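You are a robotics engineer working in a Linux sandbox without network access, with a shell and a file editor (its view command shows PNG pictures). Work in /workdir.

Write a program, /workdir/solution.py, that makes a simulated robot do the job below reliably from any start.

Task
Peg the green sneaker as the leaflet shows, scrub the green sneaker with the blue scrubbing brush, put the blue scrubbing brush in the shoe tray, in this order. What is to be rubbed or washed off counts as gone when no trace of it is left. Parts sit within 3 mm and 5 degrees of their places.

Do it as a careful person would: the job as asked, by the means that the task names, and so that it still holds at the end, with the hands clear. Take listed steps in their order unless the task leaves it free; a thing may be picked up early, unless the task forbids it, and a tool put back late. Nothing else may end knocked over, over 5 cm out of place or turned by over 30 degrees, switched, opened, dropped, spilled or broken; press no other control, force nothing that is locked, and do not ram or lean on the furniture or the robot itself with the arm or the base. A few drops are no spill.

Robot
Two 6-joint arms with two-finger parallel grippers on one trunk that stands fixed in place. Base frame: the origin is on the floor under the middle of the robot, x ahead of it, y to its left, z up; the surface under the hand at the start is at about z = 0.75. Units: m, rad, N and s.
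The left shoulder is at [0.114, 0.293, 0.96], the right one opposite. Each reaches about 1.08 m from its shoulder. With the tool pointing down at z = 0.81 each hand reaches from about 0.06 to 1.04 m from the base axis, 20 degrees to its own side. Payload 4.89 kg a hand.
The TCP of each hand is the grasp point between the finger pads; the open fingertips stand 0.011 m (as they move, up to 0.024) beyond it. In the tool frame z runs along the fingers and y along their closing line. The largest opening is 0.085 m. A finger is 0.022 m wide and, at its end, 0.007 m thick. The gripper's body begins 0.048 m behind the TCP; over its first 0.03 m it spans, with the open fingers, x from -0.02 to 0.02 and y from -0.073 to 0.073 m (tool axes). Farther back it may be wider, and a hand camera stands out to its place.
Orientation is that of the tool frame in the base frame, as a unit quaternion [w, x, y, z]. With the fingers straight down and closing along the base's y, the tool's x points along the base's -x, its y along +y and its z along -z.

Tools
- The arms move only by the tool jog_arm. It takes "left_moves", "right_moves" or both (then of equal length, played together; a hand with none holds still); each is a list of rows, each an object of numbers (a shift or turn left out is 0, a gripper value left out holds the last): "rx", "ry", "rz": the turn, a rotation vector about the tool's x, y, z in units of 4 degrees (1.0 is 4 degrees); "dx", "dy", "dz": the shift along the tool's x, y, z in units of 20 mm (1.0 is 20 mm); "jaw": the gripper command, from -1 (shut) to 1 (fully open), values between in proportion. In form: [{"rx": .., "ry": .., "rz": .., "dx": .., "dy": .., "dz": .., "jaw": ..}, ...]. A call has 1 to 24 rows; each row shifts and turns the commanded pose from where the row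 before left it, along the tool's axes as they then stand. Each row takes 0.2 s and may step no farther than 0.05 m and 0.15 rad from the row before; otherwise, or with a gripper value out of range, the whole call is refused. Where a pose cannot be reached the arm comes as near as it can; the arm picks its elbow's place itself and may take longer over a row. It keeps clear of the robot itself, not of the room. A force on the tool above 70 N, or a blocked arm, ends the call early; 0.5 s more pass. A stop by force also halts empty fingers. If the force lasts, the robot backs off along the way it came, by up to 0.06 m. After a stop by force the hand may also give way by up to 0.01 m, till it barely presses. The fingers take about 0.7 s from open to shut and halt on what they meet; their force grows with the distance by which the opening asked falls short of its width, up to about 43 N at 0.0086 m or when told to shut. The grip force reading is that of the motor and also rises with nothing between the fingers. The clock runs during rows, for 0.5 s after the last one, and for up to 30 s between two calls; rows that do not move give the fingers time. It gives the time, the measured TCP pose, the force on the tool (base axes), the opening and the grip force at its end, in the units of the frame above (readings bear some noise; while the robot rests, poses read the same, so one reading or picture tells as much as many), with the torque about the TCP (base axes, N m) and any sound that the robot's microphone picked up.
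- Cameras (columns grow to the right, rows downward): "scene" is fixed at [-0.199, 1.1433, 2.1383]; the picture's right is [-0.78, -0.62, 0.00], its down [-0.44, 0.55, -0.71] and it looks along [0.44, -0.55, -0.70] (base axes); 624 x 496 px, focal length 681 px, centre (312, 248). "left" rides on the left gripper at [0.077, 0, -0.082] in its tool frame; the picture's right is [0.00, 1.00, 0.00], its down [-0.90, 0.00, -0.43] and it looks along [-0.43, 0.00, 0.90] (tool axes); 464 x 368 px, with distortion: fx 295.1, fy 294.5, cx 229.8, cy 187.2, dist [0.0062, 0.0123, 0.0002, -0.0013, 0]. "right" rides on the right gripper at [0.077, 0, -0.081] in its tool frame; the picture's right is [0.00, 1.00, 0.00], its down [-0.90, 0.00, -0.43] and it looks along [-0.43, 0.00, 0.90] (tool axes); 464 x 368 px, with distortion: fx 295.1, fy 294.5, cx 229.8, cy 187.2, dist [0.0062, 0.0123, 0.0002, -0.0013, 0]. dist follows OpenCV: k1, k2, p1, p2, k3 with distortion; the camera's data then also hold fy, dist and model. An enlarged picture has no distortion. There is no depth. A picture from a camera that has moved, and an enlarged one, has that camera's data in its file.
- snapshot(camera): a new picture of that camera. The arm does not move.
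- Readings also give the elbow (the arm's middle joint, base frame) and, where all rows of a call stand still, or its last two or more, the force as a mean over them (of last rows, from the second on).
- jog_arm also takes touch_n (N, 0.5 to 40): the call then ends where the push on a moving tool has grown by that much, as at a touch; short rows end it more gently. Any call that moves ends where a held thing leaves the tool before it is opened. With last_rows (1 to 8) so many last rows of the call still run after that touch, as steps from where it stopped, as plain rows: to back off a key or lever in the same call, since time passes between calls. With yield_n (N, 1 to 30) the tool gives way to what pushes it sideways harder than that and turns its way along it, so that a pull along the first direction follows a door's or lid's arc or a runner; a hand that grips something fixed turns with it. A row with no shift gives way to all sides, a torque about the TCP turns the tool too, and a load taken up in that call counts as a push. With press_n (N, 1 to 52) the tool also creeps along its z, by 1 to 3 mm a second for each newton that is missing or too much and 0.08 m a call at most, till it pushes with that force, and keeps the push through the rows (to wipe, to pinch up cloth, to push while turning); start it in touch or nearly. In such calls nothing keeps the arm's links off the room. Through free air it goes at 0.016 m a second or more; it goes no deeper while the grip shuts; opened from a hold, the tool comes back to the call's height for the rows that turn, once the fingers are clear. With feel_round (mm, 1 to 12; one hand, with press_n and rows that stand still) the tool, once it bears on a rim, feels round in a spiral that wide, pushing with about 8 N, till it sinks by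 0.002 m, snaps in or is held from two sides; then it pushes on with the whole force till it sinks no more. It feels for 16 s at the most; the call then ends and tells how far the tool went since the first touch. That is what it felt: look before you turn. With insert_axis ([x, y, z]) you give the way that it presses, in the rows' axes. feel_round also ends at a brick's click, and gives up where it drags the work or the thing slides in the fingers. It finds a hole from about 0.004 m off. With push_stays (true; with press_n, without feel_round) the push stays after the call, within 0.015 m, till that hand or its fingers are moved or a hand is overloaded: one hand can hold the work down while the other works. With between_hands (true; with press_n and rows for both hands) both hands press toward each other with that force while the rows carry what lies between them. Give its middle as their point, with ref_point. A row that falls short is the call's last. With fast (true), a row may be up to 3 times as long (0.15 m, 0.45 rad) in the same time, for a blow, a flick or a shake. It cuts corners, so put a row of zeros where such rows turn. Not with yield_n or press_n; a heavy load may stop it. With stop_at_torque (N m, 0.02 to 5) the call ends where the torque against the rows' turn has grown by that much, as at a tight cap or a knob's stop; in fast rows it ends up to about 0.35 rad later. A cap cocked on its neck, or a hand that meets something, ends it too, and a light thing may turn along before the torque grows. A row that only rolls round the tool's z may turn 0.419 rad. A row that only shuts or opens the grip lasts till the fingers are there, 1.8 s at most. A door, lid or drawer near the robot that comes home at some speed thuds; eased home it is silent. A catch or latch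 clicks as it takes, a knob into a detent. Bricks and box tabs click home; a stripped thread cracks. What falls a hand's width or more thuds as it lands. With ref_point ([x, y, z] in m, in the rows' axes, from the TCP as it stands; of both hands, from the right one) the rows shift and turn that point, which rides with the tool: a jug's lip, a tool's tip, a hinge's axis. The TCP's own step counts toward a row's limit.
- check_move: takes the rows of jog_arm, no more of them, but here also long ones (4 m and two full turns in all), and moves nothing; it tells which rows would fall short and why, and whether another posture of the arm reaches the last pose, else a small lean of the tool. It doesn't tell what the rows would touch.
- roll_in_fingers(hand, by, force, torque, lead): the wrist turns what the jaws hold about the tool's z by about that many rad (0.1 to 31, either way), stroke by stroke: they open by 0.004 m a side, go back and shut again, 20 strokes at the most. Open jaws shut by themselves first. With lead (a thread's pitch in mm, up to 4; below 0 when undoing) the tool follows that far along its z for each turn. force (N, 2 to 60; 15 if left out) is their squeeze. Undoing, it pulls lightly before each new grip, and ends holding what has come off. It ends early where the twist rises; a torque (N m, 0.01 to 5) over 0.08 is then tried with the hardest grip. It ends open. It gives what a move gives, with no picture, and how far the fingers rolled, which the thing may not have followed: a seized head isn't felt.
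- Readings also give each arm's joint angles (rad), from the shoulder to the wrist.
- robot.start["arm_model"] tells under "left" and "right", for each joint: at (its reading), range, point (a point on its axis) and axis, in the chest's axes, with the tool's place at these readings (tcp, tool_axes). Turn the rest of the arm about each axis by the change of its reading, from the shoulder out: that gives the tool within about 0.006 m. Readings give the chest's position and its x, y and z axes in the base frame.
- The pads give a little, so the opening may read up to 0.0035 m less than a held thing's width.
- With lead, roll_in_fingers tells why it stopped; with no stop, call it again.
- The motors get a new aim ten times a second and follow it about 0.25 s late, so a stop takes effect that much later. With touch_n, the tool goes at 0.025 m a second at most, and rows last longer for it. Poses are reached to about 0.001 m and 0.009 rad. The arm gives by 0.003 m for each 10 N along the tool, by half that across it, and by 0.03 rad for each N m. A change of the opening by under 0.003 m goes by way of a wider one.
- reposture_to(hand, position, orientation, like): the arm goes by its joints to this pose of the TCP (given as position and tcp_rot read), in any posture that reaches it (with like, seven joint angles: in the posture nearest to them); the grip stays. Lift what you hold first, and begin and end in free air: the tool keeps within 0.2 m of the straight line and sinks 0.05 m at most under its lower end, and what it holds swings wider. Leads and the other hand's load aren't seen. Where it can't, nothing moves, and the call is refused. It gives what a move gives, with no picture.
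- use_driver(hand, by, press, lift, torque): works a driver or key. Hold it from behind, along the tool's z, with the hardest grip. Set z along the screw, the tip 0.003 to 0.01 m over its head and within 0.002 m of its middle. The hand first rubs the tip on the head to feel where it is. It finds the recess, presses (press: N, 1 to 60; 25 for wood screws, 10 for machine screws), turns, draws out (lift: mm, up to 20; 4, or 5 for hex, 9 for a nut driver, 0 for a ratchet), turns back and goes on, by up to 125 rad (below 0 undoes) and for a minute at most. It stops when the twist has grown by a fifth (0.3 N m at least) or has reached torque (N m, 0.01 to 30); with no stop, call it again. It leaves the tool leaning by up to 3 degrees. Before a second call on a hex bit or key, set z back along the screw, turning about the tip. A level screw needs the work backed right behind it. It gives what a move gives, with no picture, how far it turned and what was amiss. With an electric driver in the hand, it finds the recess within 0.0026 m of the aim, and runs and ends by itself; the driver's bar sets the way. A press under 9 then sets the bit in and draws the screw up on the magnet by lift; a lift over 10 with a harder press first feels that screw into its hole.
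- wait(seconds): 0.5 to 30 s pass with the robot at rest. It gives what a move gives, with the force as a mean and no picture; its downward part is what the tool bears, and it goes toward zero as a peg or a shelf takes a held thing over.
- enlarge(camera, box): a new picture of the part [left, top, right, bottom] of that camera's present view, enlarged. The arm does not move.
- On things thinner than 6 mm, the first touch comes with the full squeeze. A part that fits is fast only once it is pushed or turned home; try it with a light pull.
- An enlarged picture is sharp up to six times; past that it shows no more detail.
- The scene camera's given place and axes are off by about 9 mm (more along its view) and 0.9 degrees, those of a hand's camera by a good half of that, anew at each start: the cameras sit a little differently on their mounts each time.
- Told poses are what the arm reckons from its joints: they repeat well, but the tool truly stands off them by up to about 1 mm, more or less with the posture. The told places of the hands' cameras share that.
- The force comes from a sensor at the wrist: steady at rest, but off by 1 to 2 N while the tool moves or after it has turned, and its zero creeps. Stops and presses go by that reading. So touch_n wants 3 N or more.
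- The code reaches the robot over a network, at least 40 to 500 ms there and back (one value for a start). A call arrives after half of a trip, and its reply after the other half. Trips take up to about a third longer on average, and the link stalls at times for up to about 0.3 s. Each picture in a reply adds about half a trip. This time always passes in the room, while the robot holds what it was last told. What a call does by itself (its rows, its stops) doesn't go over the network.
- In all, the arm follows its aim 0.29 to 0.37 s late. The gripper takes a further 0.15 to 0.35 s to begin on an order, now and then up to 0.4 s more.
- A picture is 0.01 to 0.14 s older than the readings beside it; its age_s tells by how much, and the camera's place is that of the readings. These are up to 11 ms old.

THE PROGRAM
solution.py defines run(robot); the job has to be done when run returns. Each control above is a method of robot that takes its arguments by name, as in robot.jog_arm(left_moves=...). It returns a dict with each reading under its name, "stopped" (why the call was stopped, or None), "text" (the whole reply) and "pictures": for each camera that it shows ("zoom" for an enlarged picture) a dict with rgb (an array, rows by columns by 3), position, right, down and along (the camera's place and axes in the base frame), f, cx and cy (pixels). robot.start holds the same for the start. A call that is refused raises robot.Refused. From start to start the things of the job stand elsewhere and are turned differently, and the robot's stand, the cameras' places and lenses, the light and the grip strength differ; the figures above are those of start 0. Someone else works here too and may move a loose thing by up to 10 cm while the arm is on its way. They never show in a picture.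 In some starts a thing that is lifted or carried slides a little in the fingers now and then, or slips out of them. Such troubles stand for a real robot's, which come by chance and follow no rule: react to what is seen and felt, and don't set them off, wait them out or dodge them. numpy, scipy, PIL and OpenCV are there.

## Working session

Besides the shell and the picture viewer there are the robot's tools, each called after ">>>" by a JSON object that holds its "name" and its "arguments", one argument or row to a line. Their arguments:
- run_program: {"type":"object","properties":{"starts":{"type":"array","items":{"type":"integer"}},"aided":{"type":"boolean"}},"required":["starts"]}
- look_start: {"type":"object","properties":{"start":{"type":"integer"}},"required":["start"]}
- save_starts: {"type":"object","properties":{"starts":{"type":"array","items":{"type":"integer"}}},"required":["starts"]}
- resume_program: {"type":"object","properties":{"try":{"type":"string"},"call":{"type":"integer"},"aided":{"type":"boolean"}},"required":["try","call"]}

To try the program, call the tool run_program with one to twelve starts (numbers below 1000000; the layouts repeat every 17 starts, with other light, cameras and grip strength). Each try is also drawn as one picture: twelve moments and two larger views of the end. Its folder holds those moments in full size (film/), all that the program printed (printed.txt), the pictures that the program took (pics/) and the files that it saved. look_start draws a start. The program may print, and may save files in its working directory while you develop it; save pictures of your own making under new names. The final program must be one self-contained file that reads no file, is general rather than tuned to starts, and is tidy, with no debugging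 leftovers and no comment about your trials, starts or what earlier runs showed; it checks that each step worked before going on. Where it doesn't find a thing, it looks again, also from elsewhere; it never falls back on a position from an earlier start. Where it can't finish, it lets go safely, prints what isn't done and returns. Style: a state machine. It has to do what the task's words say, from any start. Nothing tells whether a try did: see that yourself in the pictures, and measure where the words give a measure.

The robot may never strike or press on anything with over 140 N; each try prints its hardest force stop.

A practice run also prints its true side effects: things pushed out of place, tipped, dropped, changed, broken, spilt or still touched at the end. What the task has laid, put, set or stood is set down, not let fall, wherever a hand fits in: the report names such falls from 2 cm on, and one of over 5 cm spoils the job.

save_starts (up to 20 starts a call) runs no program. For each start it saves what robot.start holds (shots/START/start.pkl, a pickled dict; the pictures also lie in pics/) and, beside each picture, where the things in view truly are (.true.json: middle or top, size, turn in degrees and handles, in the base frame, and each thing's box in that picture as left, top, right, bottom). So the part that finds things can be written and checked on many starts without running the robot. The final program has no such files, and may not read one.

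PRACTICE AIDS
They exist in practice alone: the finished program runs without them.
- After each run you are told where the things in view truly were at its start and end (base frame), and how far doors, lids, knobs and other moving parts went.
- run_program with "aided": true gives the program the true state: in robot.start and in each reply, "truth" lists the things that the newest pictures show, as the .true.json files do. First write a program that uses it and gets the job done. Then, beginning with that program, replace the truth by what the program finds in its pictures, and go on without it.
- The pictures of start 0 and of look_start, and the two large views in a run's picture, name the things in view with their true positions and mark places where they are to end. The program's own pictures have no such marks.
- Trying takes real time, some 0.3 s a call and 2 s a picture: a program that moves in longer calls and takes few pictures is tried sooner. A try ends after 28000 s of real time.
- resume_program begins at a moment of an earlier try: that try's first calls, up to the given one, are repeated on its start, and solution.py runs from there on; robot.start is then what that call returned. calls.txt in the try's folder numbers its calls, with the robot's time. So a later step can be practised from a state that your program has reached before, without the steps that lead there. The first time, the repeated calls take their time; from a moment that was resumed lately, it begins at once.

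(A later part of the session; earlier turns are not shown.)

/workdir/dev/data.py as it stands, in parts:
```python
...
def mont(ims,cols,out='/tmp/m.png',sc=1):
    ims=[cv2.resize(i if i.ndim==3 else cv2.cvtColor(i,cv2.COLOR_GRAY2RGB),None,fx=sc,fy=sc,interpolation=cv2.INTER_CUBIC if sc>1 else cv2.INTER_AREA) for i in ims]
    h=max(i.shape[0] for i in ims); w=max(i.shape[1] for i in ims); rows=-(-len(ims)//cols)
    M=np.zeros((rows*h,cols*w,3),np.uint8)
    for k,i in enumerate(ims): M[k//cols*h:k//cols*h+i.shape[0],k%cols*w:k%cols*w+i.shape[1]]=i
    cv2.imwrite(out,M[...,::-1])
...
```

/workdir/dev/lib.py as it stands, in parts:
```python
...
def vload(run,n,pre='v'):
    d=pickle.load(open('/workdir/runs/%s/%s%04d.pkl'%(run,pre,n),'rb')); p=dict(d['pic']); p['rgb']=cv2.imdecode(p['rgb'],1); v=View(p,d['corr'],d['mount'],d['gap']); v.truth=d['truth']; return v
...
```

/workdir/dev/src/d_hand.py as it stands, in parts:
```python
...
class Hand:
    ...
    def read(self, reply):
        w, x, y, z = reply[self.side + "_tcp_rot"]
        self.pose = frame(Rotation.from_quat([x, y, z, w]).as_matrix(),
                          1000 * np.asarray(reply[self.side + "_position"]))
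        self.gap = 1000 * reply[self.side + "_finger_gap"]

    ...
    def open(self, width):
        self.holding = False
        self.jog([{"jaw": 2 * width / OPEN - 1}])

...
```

View /workdir/start0/pics/000_scene.png

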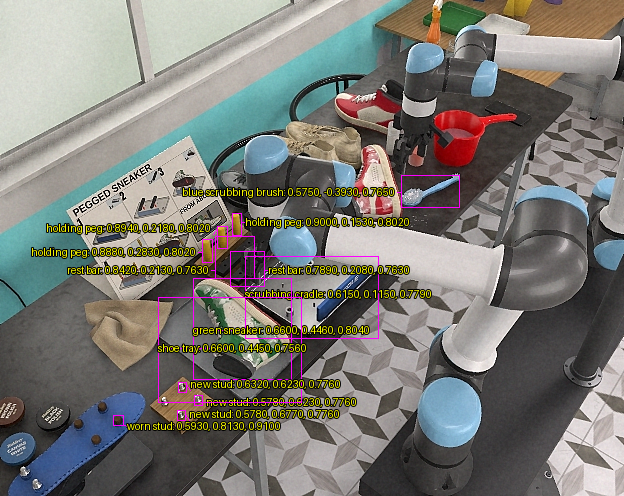

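```bash
cd /workdir; for s in 35 37; do echo == $s; cut -c1-200 runs/019_start$s/log.txt | grep -v "fit PEG" | awk '/STATE bars/{n++} n>=2' | tail -52 | grep -v "detect"; done; echo == 36;  cut -c1-200 runs/019_start36/log.txt | grep -v "fit PEG" | tail -32
```

```text
== 35
  38   68.7      fit BAR (929.5 278.7 754.1 | yaw 91.8 tilt 0.0) q 0.56 d [ 0.7 -1.5  0.1  0.  -0.   1.8]
  38   68.7      fit BAR (820.5 112.5 753.6 | yaw 74.9 tilt 0.0) q 0.56 d [ 0.1 -2.  -0.4  0.  -0.   0.9]
  38   68.7      fit BAR (874.1 236.0 754.1 | yaw 135.4 tilt 0.0) q 0.51 d [-1.1  1.   0.1  0.   0.  -0.6]
  38   68.7      fit BAR (882.3 193.4 754.3 | yaw 30.6 tilt 0.1) q 0.58 d [ 0.6  2.4  0.3  0.  -0.1  0.6]
  38   68.7      fit BAR (929.1 196.3 754.0 | yaw 93.3 tilt 0.0) q 0.51 d [ 0.7 -1.1 -0.  -0.  -0.   1.3]
  39   71.1    jog l 1  -0.05882352941176472 [842.8 170.  998.2] F [-0.1, 0.1, -0.5] M [-0.05, 0.0, 0.0] gap 0.0403 0.0  
  40   75.2    jog l 15   [831.5 252.6 856.9] F [-1.4, -1.2, -0.2] M [0.14, -0.22, 0.09] gap 0.0403 0.0  
  41   75.2    snapshot cradle [597, 117, 779] -90.0/0; bar [597, 66, 763] 90.0/0; bar [835, 220, 763] 0.0/0; peg [887, 285, 802] -90.0/0; peg [887, 220, 802] -90.0/0; peg [887, 155, 802] -90.0/0; sne
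  41   75.2      fit BAR (835.2 219.8 753.4 | yaw 90.1 tilt 0.1) q 0.84 d [-0.3 -0.3 -0.2  0.   0.   0.2]
  42   77.8    jog l 5   [832.  187.4 825.4] F [-1.2, -0.9, -0.7] M [0.13, -0.23, 0.09] gap 0.0403 0.1  
  43   80.6    jog l 9 {'touch_n': 5}  [832.  187.6 788.3] F [0.2, -0.1, -0.4] M [0.01, 0.05, -0.01] gap 0.0403 0.0 stopped in row 9 (left hand): the force on the tool changed by as much as was asked;
  44   82.2    jog l 1  -1.0 [832.2 187.8 789. ] F [1.4, -0.3, 1.6] M [0.06, -0.05, -0.04] gap 0.0304 30.0  
  45   83.9    jog l 3   [831.5 187.7 809.1] F [0.1, 0.0, -1.2] M [-0.04, 0.01, -0.02] gap 0.0304 30.0  
  46   89.4    jog l 22   [629.2 217.3 825. ] F [1.0, 0.9, -0.5] M [-0.17, 0.12, -0.06] gap 0.0304 29.8  
  47   89.4    snapshot cradle [597, 117, 779] -90.0/0; bar [597, 66, 763] 90.0/0; bar [597, 217, 799] 90.0/4; peg [887, 285, 802] -90.0/0; peg [887, 220, 802] -90.0/0; peg [888, 155, 802] -90.0/0; sn
  47   89.4      in_hand BAR (596.9 217.7 789.5 | yaw -0.1 tilt 0.6) q 0.88 of 1 slid [-0.1  0.6  0.1  0.4  0.1  0.5]
  48   91.4    jog l 2   [628.3 216.4 810.1] F [1.1, 0.8, 0.1] M [-0.15, 0.18, -0.07] gap 0.0304 29.4  
  49   93.7    jog l 6 {'touch_n': 6}  [628.8 217.3 790.2] F [-1.0, 0.4, 0.3] M [0.05, -0.09, 0.04] gap 0.0304 29.5 stopped in row 6 (left hand): the force on the tool changed by as much as was asked;
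  50   95.9    jog l 6 {'press_n': 12, 'insert_axis': [0.0, -0.01, 1.0]}  [628.9 217.1 789.9] F [-3.3, 0.4, 11.5] M [0.22, 0.04, -0.02] gap 0.0304 29.6  
  51   98.0    jog l 1  0.03529411764705892 [628.9 217.1 789.9] F [-0.1, 0.1, -0.5] M [0.0, -0.01, -0.01] gap 0.0445 0.1  
  52   99.6    jog l 3   [628.7 217.4 824.7] F [0.2, 0.2, -0.8] M [-0.01, 0.02, -0.02] gap 0.0445 0.0  
  53  100.8    jog l 1   [628.6 216.2 829.8] F [-0.1, 0.1, -0.5] M [-0.01, -0.02, -0.01] gap 0.0445 0.1  
  53  100.8 STATE bars
  54  103.0    jog l 6   [ 614.9  117.2 1007.7] F [0.4, 0.3, -0.7] M [-0.05, 0.08, -0.01] gap 0.0445 0.0  
  55  103.0    snapshot cradle [597, 117, 779] -90.0/0; bar [597, 66, 763] 90.0/0; bar [597, 217, 763] 91.0/0; peg [887, 285, 802] -90.0/0; peg [887, 220, 802] -90.0/0; peg [888, 155, 802] -90.0/0; sn
  55  103.0      fit CRADLE (596.9 117.0 749.8 | yaw -89.6 tilt 0.1) q 0.90 d [-3.8 -3.9 -0.2  0.1  0.   0.4]
  55  103.0      fit CRADLE (596.9 130.1 750.0 | yaw -89.5 tilt 0.0) q 0.57 d [ 3.1 -4.   0.   0.  -0.   0.5]
  55  103.0      fit CRADLE (597.0 104.9 750.0 | yaw -89.5 tilt 0.1) q 0.56 d [-11.8  -3.8  -0.    0.1   0.    0.5]
  55  103.0      fit BAR (597.7 67.0 753.7 | yaw -0.0 tilt 0.1) q 0.88 d [ 0.4  0.9 -0.   0.   0.  -0.5]
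  55  103.0      fit BAR (597.4 217.2 753.3 | yaw 0.5 tilt 0.1) q 0.87 d [ 1.2  0.2 -0.5  0.   0.1  0.1]
  55  103.0 STATE lay_sneaker
  56  106.2    jog l 7   [ 674.5  421.4 1047.2] F [0.3, 0.3, -0.7] M [-0.01, 0.04, 0.0] gap 0.0445 0.1  
  57  106.2    snapshot cradle [597, 117, 779] -90.0/0; bar [597, 66, 763] 90.0/0; bar [597, 217, 763] 91.0/0; peg [887, 285, 802] -90.0/0; peg [887, 220, 802] -90.0/0; peg [888, 155, 802] -90.0/0; sn
  57  106.2      fit SNEAKER (651.8 470.0 754.1 | yaw 0.3 tilt 0.0) q 0.89 d [-7.2  2.   0.1  0.   0.   0.3]
  57  106.2      fit SNEAKER (651.8 470.0 754.1 | yaw 0.3 tilt 0.0) q 0.89 d [10.8 -1.   0.1  0.   0.   0.3]
  57  106.2      fit SNEAKER (651.9 470.1 754.1 | yaw 0.3 tilt 0.0) q 0.89 d [-12.5 -14.2   0.1   0.    0.   -8.7]
  58  109.0    jog l 1  1.0 [ 674.7  420.9 1047.2] F [-0.1, -0.1, -1.2] M [0.03, -0.02, -0.01] gap 0.0851 0.1  
  59  110.9    jog l 4   [731.6 424.7 927. ] F [-0.4, 0.2, -0.6] M [-0.03, -0.05, 0.01] gap 0.0851 0.2  
  60  110.9    snapshot cradle [597, 117, 779] -90.0/0; bar [597, 66, 763] 90.0/0; bar [597, 217, 763] 91.0/0; peg [887, 285, 802] -90.0/0; peg [887, 220, 802] -90.0/0; peg [888, 155, 802] -90.0/0; sn
  60  110.9      fit SNEAKER (651.6 470.0 754.0 | yaw 0.2 tilt 0.0) q 0.86 d [-0.3 -0.1 -0.1 -0.  -0.  -0.1]
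  61  113.0    jog l 3   [731.9 424.2 877.8] F [-0.4, 0.2, -0.5] M [-0.01, -0.07, -0.01] gap 0.0851 0.1  
  62  116.4    jog l 12 {'touch_n': 5}  [731.7 424.6 817.2] F [-0.2, 0.1, 0.5] M [-0.03, -0.04, -0.01] gap 0.0851 0.1  
  63  118.8    jog l 1  -1.0 [732.4 423.6 819.8] F [1.8, 0.1, 5.9] M [0.24, 0.19, -0.03] gap 0.0711 28.4  
  64  124.6    jog l 24   [545.   37.2 906. ] F [-0.5, -1.3, -4.7] M [-0.19, -0.07, 0.08] gap 0.0684 28.7  
  65  126.1    jog l 2   [545.3  36.6 882.2] F [-1.0, -1.5, -3.9] M [-0.16, -0.14, 0.06] gap 0.0684 28.8  
  66  128.9    jog l 12 {'touch_n': 4}  [545.5  36.9 847.9] F [0.3, -0.3, -4.4] M [-0.25, 0.02, -0.02] gap 0.0684 28.3 stopped in row 10 (left hand): the force on the tool changed by as much as was as
  66  128.9 SETBACK the sneaker met something over the bars
  66  128.9 END
== 37
  39   80.2      fit BAR (925.1 237.6 754.1 | yaw 136.7 tilt 0.0) q 0.62 d [-1.   1.   0.1 -0.   0.   0.7]
  39   80.2      fit BAR (885.2 220.2 754.3 | yaw 90.1 tilt 0.0) q 0.86 d [-0.7 -0.7  0.3 -0.  -0.   2.1]
  39   80.2      fit BAR (870.9 112.3 753.6 | yaw 74.5 tilt 0.0) q 0.54 d [-2.2 -0.5 -0.4 -0.  -0.   0.5]
  40   82.7    jog l 1  -0.05882352941176472 [842.2 170.2 998. ] F [-0.3, -0.1, 0.3] M [0.0, -0.06, -0.02] gap 0.0405 0.1  
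  41   86.6    jog l 15   [881.8 188.6 857.2] F [3.6, -0.7, -2.0] M [0.04, 0.39, -0.07] gap 0.0405 0.0  
  42   86.6    snapshot cradle [659, 119, 779] -91.0/0; bar [659, 68, 763] 90.0/0; bar [885, 220, 763] 0.0/0; peg [937, 285, 802] -90.0/0; peg [937, 220, 802] -90.0/0; peg [937, 155, 802] -90.0/0; sne
  42   86.6      fit BAR (885.0 220.6 754.6 | yaw 90.0 tilt 0.0) q 0.88 d [ 0.3  0.1  0.3 -0.   0.  -0.1]
  43   88.3    jog l 2   [881.8 187.6 827.2] F [2.9, -1.1, -2.1] M [0.09, 0.29, -0.07] gap 0.0405 0.3  
  44   91.1    jog l 10 {'touch_n': 5}  [882.  188.5 789.9] F [0.0, -0.4, 0.0] M [0.07, -0.03, 0.01] gap 0.0405 0.0 stopped in row 10 (left hand): the force on the tool changed by as much as was asked
  45   92.6    jog l 1  -1.0 [882.4 188.4 790.4] F [1.1, -0.3, 1.8] M [0.11, 0.01, 0.0] gap 0.0304 38.8  
  46   93.9    jog l 2   [882.4 188.2 810.2] F [0.1, -0.7, -1.1] M [0.07, 0.0, -0.01] gap 0.0304 38.6  
  47   99.0    jog l 21   [691.8 218.6 823.6] F [-2.8, 1.2, 1.7] M [-0.09, -0.34, 0.07] gap 0.0304 38.4  
  48   99.0    snapshot cradle [659, 119, 779] -91.0/0; bar [659, 68, 763] 90.0/0; bar [660, 219, 796] 89.0/4; peg [938, 285, 802] -90.0/0; peg [938, 220, 802] -90.0/0; peg [938, 155, 802] -90.0/0; sn
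  48   99.0      in_hand BAR (657.4 219.4 788.0 | yaw -1.2 tilt 3.7) q 1.00 of 1 slid [ 4.7  0.4 -2.7  0.2 -3.3  0.4]
  49  100.7    jog l 2   [696.6 218.  806.1] F [-3.2, 1.2, 1.4] M [-0.11, -0.4, 0.08] gap 0.0304 39.1  
  50  101.9    jog l 5 {'touch_n': 6}  [696.7 217.7 805.4] F [0.8, 0.0, 0.9] M [0.0, 0.06, -0.01] gap 0.0304 38.7 stopped in row 2 (left hand): the force on the tool changed by as much as was asked; t
  51  108.3    jog l 4 {'press_n': 12, 'feel_round': 3, 'insert_axis': [-0.06, -0.0, 1.0]}  [693.3 218.8 790.9] F [0.2, -0.9, 1.1] M [0.16, 0.04, -0.02] gap 0.0299 39.3 stopped in row 4 (left hand): i
  52  125.8    jog l 4 {'press_n': 12, 'feel_round': 6, 'insert_axis': [-0.06, -0.0, 1.0]}  [694.  218.6 789.8] F [-8.5, -4.2, 7.3] M [0.01, 0.3, 0.34] gap 0.0299 38.8  {'the left tool went since the 
  53  127.9    jog l 6 {'press_n': 12, 'insert_axis': [-0.06, -0.0, 1.0]}  [694.1 218.7 789.8] F [-9.6, -3.6, 11.3] M [-0.07, 0.36, 0.26] gap 0.0299 38.8  
  54  130.2    jog l 1  0.03529411764705892 [694.  218.7 789.8] F [0.0, -0.6, -0.2] M [0.09, -0.02, -0.02] gap 0.044 0.2  
  55  131.7    jog l 3   [696.  219.6 825.7] F [0.7, -1.0, -0.3] M [0.14, 0.09, -0.02] gap 0.044 0.0  
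  56  132.8    jog l 1   [694.5 218.  829.5] F [0.0, -0.6, -0.3] M [0.07, 0.0, -0.02] gap 0.044 0.1  
  56  132.8 STATE bars
  57  134.9    jog l 6   [ 676.3  118.3 1006.6] F [0.3, -0.5, -0.3] M [0.06, 0.05, -0.02] gap 0.044 0.0  
  58  134.9    snapshot cradle [658, 119, 779] -91.0/0; bar [659, 68, 763] 90.0/0; bar [660, 220, 763] 90.0/0; peg [938, 285, 802] -90.0/0; peg [938, 220, 802] -90.0/0; peg [938, 155, 802] -90.0/0; sn
  58  134.9      fit CRADLE (658.4 119.6 749.6 | yaw -90.6 tilt 0.1) q 0.86 d [-1.1  7.8 -0.4  0.1 -0.1  5.4]
  58  134.9      fit CRADLE (658.6 119.6 749.5 | yaw -90.7 tilt 0.1) q 0.86 d [-12.   -4.5  -0.5   0.   -0.1   2.3]
  58  134.9      fit BAR (658.7 68.3 754.2 | yaw -0.2 tilt 0.1) q 0.86 d [ 0.8 -0.3  0.5  0.1 -0.   0.4]
  58  134.9      fit BAR (660.3 220.3 753.8 | yaw -0.2 tilt 0.1) q 0.89 d [ 0.9  0.6  0.3 -0.  -0.   0.4]
  58  134.9 STATE lay_sneaker
  59  137.9    jog l 7   [ 675.3  418.7 1048.8] F [-0.2, -0.5, -0.6] M [0.09, -0.04, -0.01] gap 0.044 0.1  
  60  137.9    snapshot cradle [658, 119, 779] -91.0/0; bar [659, 68, 763] 90.0/0; bar [660, 220, 763] 90.0/0; peg [938, 285, 802] -90.0/0; peg [938, 220, 802] -90.0/0; peg [938, 155, 802] -90.0/0; sn
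  60  137.9      fit SNEAKER (707.8 464.8 753.8 | yaw 2.1 tilt 0.0) q 0.93 d [ 3.9  2.6 -0.2  0.   0.  -0.9]
  60  137.9      fit SNEAKER (707.8 464.8 753.8 | yaw 2.1 tilt 0.0) q 0.93 d [-14.7   8.1  -0.2   0.    0.    5.1]
  60  137.9      fit SNEAKER (707.8 464.9 753.8 | yaw 2.1 tilt 0.0) q 0.93 d [-12.5  -7.3  -0.2   0.    0.   -6.9]
  60  137.9      fit SNEAKER (707.8 464.9 753.8 | yaw 2.1 tilt 0.1) q 0.93 d [ 13.7 -14.5  -0.2   0.    0.   -6.9]
  61  140.8    jog l 1  1.0 [ 675.7  418.9 1048.8] F [0.9, -0.1, -0.3] M [0.02, 0.13, -0.02] gap 0.0848 0.1  
  62  142.8    jog l 5   [789.4 421.5 928.2] F [0.3, -0.4, -0.4] M [0.06, 0.03, 0.0] gap 0.0848 0.1  
  63  142.8    snapshot cradle [658, 119, 779] -91.0/0; bar [659, 68, 763] 90.0/0; bar [660, 220, 763] 90.0/0; peg [938, 285, 802] -90.0/0; peg [938, 220, 802] -90.0/0; peg [938, 155, 802] -90.0/0; sn
  63  142.8      fit SNEAKER (708.4 464.6 753.6 | yaw 2.0 tilt 0.0) q 0.84 d [ 0.6 -0.3 -0.2 -0.  -0.  -0.1]
  64  144.7    jog l 3   [789.8 421.7 878.1] F [0.6, -0.7, -0.6] M [0.1, 0.08, 0.0] gap 0.0848 0.1  
  65  148.2    jog l 13 {'touch_n': 5}  [789.5 421.9 818.3] F [0.1, 0.4, 0.8] M [-0.08, 0.01, 0.01] gap 0.0848 0.1  
  66  150.5    jog l 1  -1.0 [789.5 422.  820.7] F [1.5, -2.3, 4.1] M [0.0, 0.11, 0.05] gap 0.0707 36.8  
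  67  156.3    jog l 24   [607.2  40.2 901.6] F [3.6, -0.4, -6.6] M [-0.37, 0.42, -0.07] gap 0.0683 37.5  
  68  157.6    jog l 2   [606.6  39.3 879.6] F [3.4, -0.5, -5.9] M [-0.37, 0.41, -0.07] gap 0.0683 37.5  
  69  160.1    jog l 11 {'touch_n': 4}  [606.5  39.8 845.3] F [-0.4, -0.3, -4.0] M [-0.19, -0.11, 0.02] gap 0.0683 37.5 stopped in row 9 (left hand): the force on the tool changed by as much as was as
  69  160.1 SETBACK the sneaker met something over the bars
  69  160.1 END
== 36
  38   57.2      detect BAR 1
  38   57.2      detect PEG 2
  39   59.3    jog l 1  -0.05882352941176472 [841.2 169.5 998.1] F [-0.3, 0.1, -0.3] M [-0.02, -0.03, 0.0] gap 0.04 0.1  
  40   63.0    jog l 15   [882.3 102.8 856.9] F [1.7, 1.8, 1.8] M [-0.18, 0.2, 0.0] gap 0.04 0.1  
  41   63.0    snapshot cradle [656, -26, 779] -92.0/0; bar [654, -77, 763] 88.0/0; bar [885, 70, 763] 0.0/0; peg [937, 135, 802] -90.0/0; peg [937, 70, 802] -90.0/0; peg [937, 5, 802] -90.0/0; sneake
  41   63.0      fit BAR (885.8 70.1 752.9 | yaw 90.0 tilt 0.1) q 0.83 d [-0.5 -0.2 -0.7  0.   0.  -0.1]
  42   64.9    jog l 5   [882.8  37.5 824.6] F [1.3, 1.9, 1.1] M [-0.2, 0.17, -0.01] gap 0.04 0.1  
  43   67.3    jog l 9 {'touch_n': 5}  [882.5  37.6 789.2] F [0.0, -0.4, -0.4] M [0.07, -0.01, 0.0] gap 0.04 0.0 stopped in row 9 (left hand): the force on the tool changed by as much as was asked; th
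  43   67.3 SETBACK the fingers met something over the bar
  43   67.3 STATE bars
  44   71.2    jog l 16   [ 672.8  -25.9 1005.2] F [-1.9, -1.6, -1.9] M [0.17, -0.19, -0.03] gap 0.04 0.2  
  45   71.2    snapshot cradle [656, -26, 779] -92.0/0; bar [654, -77, 763] 88.0/0; bar [886, 70, 763] 0.0/0; peg [938, 135, 802] -90.0/0; peg [938, 70, 802] -90.0/0; peg [938, 5, 802] -90.0/0; sneake
  45   71.2      fit CRADLE (656.2 -26.1 748.9 | yaw -91.9 tilt 0.1) q 0.90 d [-3.3 -4.5 -1.1  0.1 -0.   1.1]
  45   71.2      fit CRADLE (657.5 10.8 749.2 | yaw -91.9 tilt 0.1) q 0.51 d [-0.4 -7.1 -0.8 -0.  -0.1 -1.9]
  45   71.2      fit CRADLE (655.9 -38.5 749.1 | yaw -91.9 tilt 0.1) q 0.55 d [-7.1 -8.7 -0.9  0.  -0.1 -1.9]
  45   71.2      detect CRADLE 1
  45   71.2      fit BAR (655.1 -77.7 753.1 | yaw -1.9 tilt 0.1) q 0.87 d [ 0.5 -0.7  0.2  0.1  0.   0.1]
  45   71.2      fit BAR (655.9 73.6 752.8 | yaw 0.8 tilt 0.1) q 0.16 d [-3.7 -0.5 -0.   0.   0.   2.7]
  46   74.5    jog l 6   [840.4 169.1 997.7] F [-1.9, -2.2, -1.5] M [0.25, -0.22, -0.04] gap 0.04 0.0  
  47   74.5    snapshot cradle [656, -26, 779] -92.0/0; bar [654, -77, 763] 88.0/0; bar [886, 70, 763] 0.0/0; peg [938, 135, 802] -90.0/0; peg [938, 70, 802] -90.0/0; peg [938, 5, 802] -90.0/0; sneake
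  47   74.5      fit BAR (887.2 69.7 753.6 | yaw 90.6 tilt 0.1) q 0.86 d [ 0.2 -1.2 -0.4 -0.  -0.1 -1.4]
  47   74.5      fit BAR (965.1 90.9 754.5 | yaw 90.6 tilt 0.1) q 0.63 d [0.4 0.4 0.5 0.  0.1 0.6]
  47   74.5      detect BAR 1
  47   74.5      detect PEG 3
  48   76.9    jog l 1  -0.05882352941176472 [840.7 170.1 997.9] F [-2.2, -1.8, -1.4] M [0.2, -0.25, -0.04] gap 0.04 0.0  
  49   80.6    jog l 15   [883.6 102.1 856.4] F [-0.1, -0.3, 0.6] M [0.05, -0.03, 0.0] gap 0.04 0.0  
  50   80.6    snapshot cradle [656, -26, 779] -92.0/0; bar [654, -77, 763] 88.0/0; bar [886, 70, 763] 0.0/0; peg [938, 135, 802] -90.0/0; peg [938, 70, 802] -90.0/0; peg [938, 5, 802] -90.0/0; sneake
  50   80.6      fit BAR (886.9 69.9 753.2 | yaw 90.3 tilt 0.1) q 0.83 d [ 0.1  0.3 -0.4 -0.   0.  -0.2]
  51   82.5    jog l 5   [883.8  37.1 826.1] F [0.3, -0.2, -0.5] M [0.04, 0.04, -0.01] gap 0.04 0.0  
  52   85.0    jog l 10 {'touch_n': 5}  [884.1  37.2 790.8] F [-0.8, 0.0, 1.3] M [0.03, -0.01, 0.03] gap 0.04 0.1 stopped in row 10 (left hand): the force on the tool changed by as much as was asked; 
  52   85.0 SETBACK the fingers met something over the bar
  52   85.0 END
```

```bash
cd /workdir; ls runs/019_start34 runs/019_start34/film; ls dev; cat runs/019_start34/printed.txt
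```

```text
runs/019_start34:
calls.txt
film
film.png
fits.pkl
log.txt
pics
printed.txt
solution.py
state0000.pkl
state0015.pkl
state0034.pkl
state0056.pkl
state0058.pkl
v0003.pkl
v0005.pkl
v0007.pkl
v0009.pkl
v0011.pkl
v0013.pkl
v0015.pkl
v0017.pkl
v0019.pkl
v0022.pkl
v0028.pkl
v0036.pkl
v0038.pkl
v0040.pkl
v0043.pkl
v0049.pkl
v0058.pkl
v0060.pkl
v0063.pkl

runs/019_start34/film:
00_0s.png
01_12s.png
02_18s.png
03_31s.png
04_43s.png
05_56s.png
06_61s.png
07_71s.png
08_99s.png
09_109s.png
10_118s.png
11_129s.png
ba.py
build.py
cal.pkl
cal2.pkl
cloud.npy
data.py
e1.py
ed.py
geo.py
hook.py
kin.py
leafrect.png
lib.py
mont.py
p
refine.py
shoe2.npz
shoe_h.npz
src
t1.py
t10.py
t11.py
t12.py
t13.py
t14.py
t2.py
t3.py
t4.py
t5.py
t6.py
t7.py
t8.py
t9.py
u1.py
u2.py
u3.py
u4.py
xlib.py
lay_sneaker: the sneaker met something over the bars
Not done: lay_sneaker
```

```bash
cd /workdir; grep -h "touch_n" runs/019_start3*/log.txt | grep stopped | sed 's/stopped in row.*now l//' | cut -c1-420; cat dev/geo.py | head -60
```

```text
  30   45.9    jog l 5 {'touch_n': 6}  [615.7  64.  784.8] F [-0.3, -0.2, -1.0] M [0.04, -0.06, 0.0] gap 0.0299 39.7 ies on the row's line, as far along as the tool got"}
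  45   68.7    jog l 10 {'touch_n': 5}  [836.1 245.6 785.9] F [-0.3, 0.5, -1.3] M [-0.05, -0.07, -0.01] gap 0.04 0.2 ies on the row's line, as far along as the tool got"}
  51   78.9    jog l 5 {'touch_n': 6}  [580.2 213.9 799.6] F [-0.1, 0.0, -1.7] M [-0.01, 0.01, -0.03] gap 0.0299 39.7 ies on the row's line, as far along as the tool got"}
  69  129.1    jog l 12 {'touch_n': 4}  [564.4  32.9 844. ] F [-0.1, -0.1, -4.1] M [-0.32, -0.01, 0.01] gap 0.068 38.2 ies on the row's line, as far along as the tool got"}
  30   56.3    jog l 6 {'touch_n': 6}  [596.6  66.3 781.5] F [-0.2, -0.3, -0.4] M [-0.01, -0.1, 0.01] gap 0.03 29.8 ies on the row's line, as far along as the tool got"}
  43   80.6    jog l 9 {'touch_n': 5}  [832.  187.6 788.3] F [0.2, -0.1, -0.4] M [0.01, 0.05, -0.01] gap 0.0403 0.0 ies on the row's line, as far along as the tool got"}
  49   93.7    jog l 6 {'touch_n': 6}  [628.8 217.3 790.2] F [-1.0, 0.4, 0.3] M [0.05, -0.09, 0.04] gap 0.0304 29.5 ies on the row's line, as far along as the tool got"}
  66  128.9    jog l 12 {'touch_n': 4}  [545.5  36.9 847.9] F [0.3, -0.3, -4.4] M [-0.25, 0.02, -0.02] gap 0.0684 28.3 ies on the row's line, as far along as the tool got"}
  30   47.3    jog l 6 {'touch_n': 6}  [655.5 -77.4 781. ] F [-0.7, 0.8, 0.0] M [0.03, -0.07, -0.04] gap 0.03 37.5 ies on the row's line, as far along as the tool got"}
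  43   67.3    jog l 9 {'touch_n': 5}  [882.5  37.6 789.2] F [0.0, -0.4, -0.4] M [0.07, -0.01, 0.0] gap 0.04 0.0 ies on the row's line, as far along as the tool got"}
  52   85.0    jog l 10 {'touch_n': 5}  [884.1  37.2 790.8] F [-0.8, 0.0, 1.3] M [0.03, -0.01, 0.03] gap 0.04 0.1 ies on the row's line, as far along as the tool got"}
  30   49.9    jog l 6 {'touch_n': 6}  [660.4  67.6 792.8] F [-0.6, -0.5, -1.6] M [0.08, -0.03, -0.01] gap 0.0299 39.0 ies on the row's line, as far along as the tool got"}
  44   91.1    jog l 10 {'touch_n': 5}  [882.  188.5 789.9] F [0.0, -0.4, 0.0] M [0.07, -0.03, 0.01] gap 0.0405 0.0 ies on the row's line, as far along as the tool got"}
  50  101.9    jog l 5 {'touch_n': 6}  [696.7 217.7 805.4] F [0.8, 0.0, 0.9] M [0.0, 0.06, -0.01] gap 0.0304 38.7 ies on the row's line, as far along as the tool got"}
  69  160.1    jog l 11 {'touch_n': 4}  [606.5  39.8 845.3] F [-0.4, -0.3, -4.0] M [-0.19, -0.11, 0.02] gap 0.0683 37.5 ies on the row's line, as far along as the tool got"}
from ba import *
class Cam:
    def __init__(s,p,x):
        R=Rof(p); s.C=p['position']+R@x[:3]; s.R=R@Rot.from_rotvec(x[3:6]).as_matrix(); s.K=Kof(p)-np.array([[0,0,.5],[0,0,.5],[0,0,0]]); s.d=np.array(p.get('dist',[0]*5),float); s.rgb=p['rgb']
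    def proj(s,P):
        q=(np.asarray(P,float)-s.C)@s.R; x=q[...,0]/q[...,2]; y=q[...,1]/q[...,2]; r=x*x+y*y; k1,k2,p1,p2,_=s.d
        g=1+k1*r+k2*r*r
        return np.stack([(x*g+2*p1*x*y+p2*(r+2*x*x))*s.K[0,0]+s.K[0,2],(y*g+p1*(r+2*y*y)+2*p2*x*y)*s.K[1,1]+s.K[1,2]],-1)
    def ray(s,uv):
        n=cv2.undistortPoints(np.array(uv,float).reshape(-1,1,2),s.K,s.d).reshape(-1,2); return np.c_[n,np.ones(len(n))]@s.R.T
    def hit(s,uv,z):
        r=s.ray(uv); return s.C+r*((z-s.C[2])/r[:,2])[:,None]
    def samp(s,P,img=None):
        uv=s.proj(P).astype(np.float32); return cv2.remap(s.rgb if img is None else img,uv[...,0],uv[...,1],cv2.INTER_CUBIC)
def grid(x0,x1,y0,y1,z,res):
    # image: rows = -x, cols = -y
    X,Y=np.meshgrid(np.arange(x1,x0,-res),np.arange(y1,y0,-res),indexing='ij'); return np.stack([X,Y,X*0+z],-1)
def tri(cams,uvs):
    A=np.zeros((3,3)); b=np.zeros(3)
    for c,uv in zip(cams,uvs):
        r=c.ray(uv)[0]; r/=np.linalg.norm(r); Q=np.eye(3)-np.outer(r,r); A+=Q; b+=Q@c.C
    return np.linalg.solve(A,b)
X0=np.array([-0.0003,0.0007,-0.0033,-0.0097,0.0011,-0.0046])
```

```bash
cd /workdir/dev; cat > /tmp/a.py <<'E'
exec(open('/workdir/dev/lib.py').read())
ims=[cv2.resize(vload(r,n).rgb,None,fx=1.5,fy=1.5,interpolation=cv2.INTER_CUBIC) for r,n in (('019_start35',41),('019_start36',41),('019_start35',19),('019_start36',47))]
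mont(ims,2)
E
python /tmp/a.py; ls /workdir/runs/019_start36/film
```

```text
00_0s.png
01_6s.png
02_19s.png
03_25s.png
04_31s.png
05_36s.png
06_49s.png
07_55s.png
08_63s.png
09_71s.png
10_82s.png
11_85s.pngTraceback (most recent call last):
  File "/tmp/a.py", line 1, in <module>
    exec(open('/workdir/dev/lib.py').read())
    ~~~~^^^^^^^^^^^^^^^^^^^^^^^^^^^^^^^^^^^^
  File "<string>", line 3, in <module>
ModuleNotFoundError: No module named 'data'
```

View /tmp/m.png

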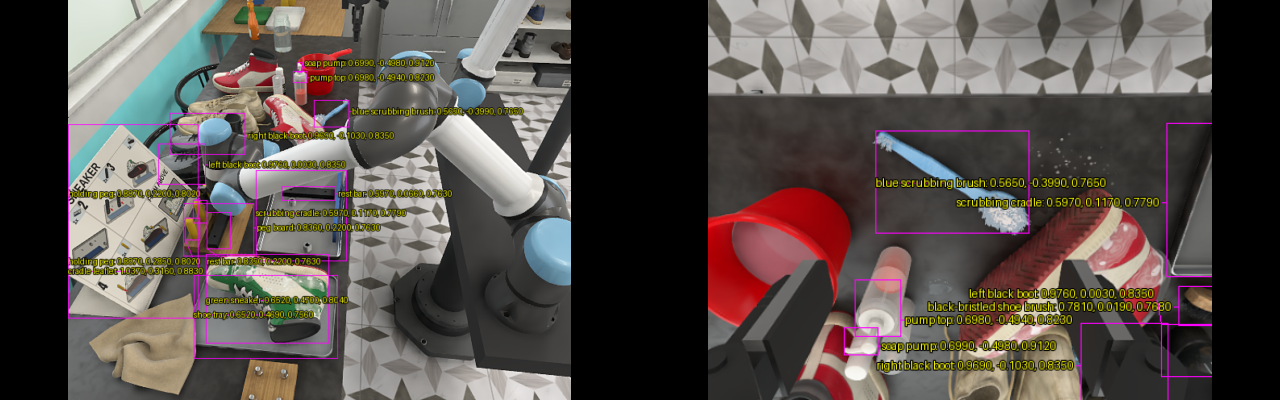

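```bash
cd /workdir/dev; export PYTHONPATH=/workdir/dev; sed -i '1s/^/import sys; sys.path.insert(0,"\/workdir\/dev")\n/' lib.py; python /tmp/a.py
```

```text
Traceback (most recent call last):
  File "/tmp/a.py", line 1, in <module>
    exec(open('/workdir/dev/lib.py').read())
    ~~~~^^^^^^^^^^^^^^^^^^^^^^^^^^^^^^^^^^^^
  File "<string>", line 3, in <module>
  File "<string>", line 9, in <module>
ModuleNotFoundError: No module named 'cv2'
```

View /tmp/m.png

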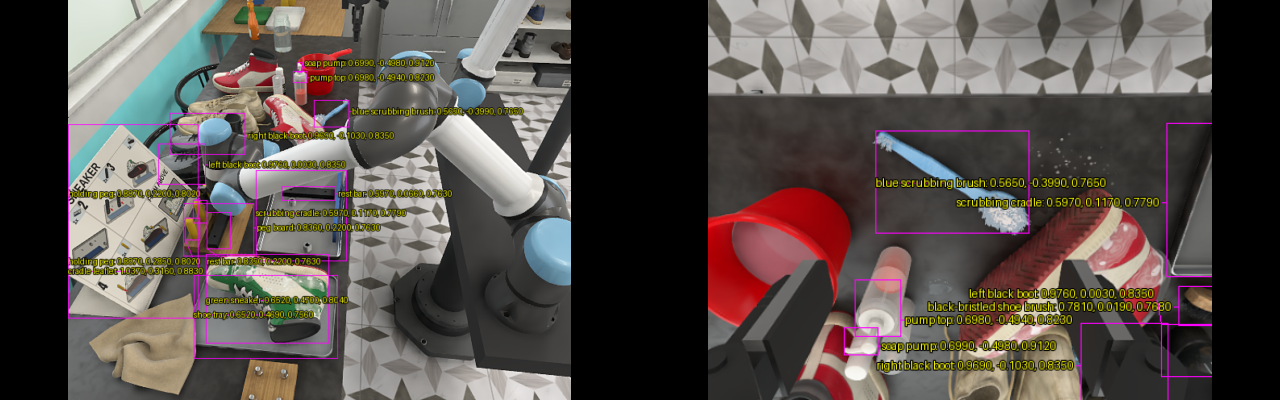

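```bash
cd /workdir/dev; python /tmp/a.py && echo ok
```

```text
ok
```

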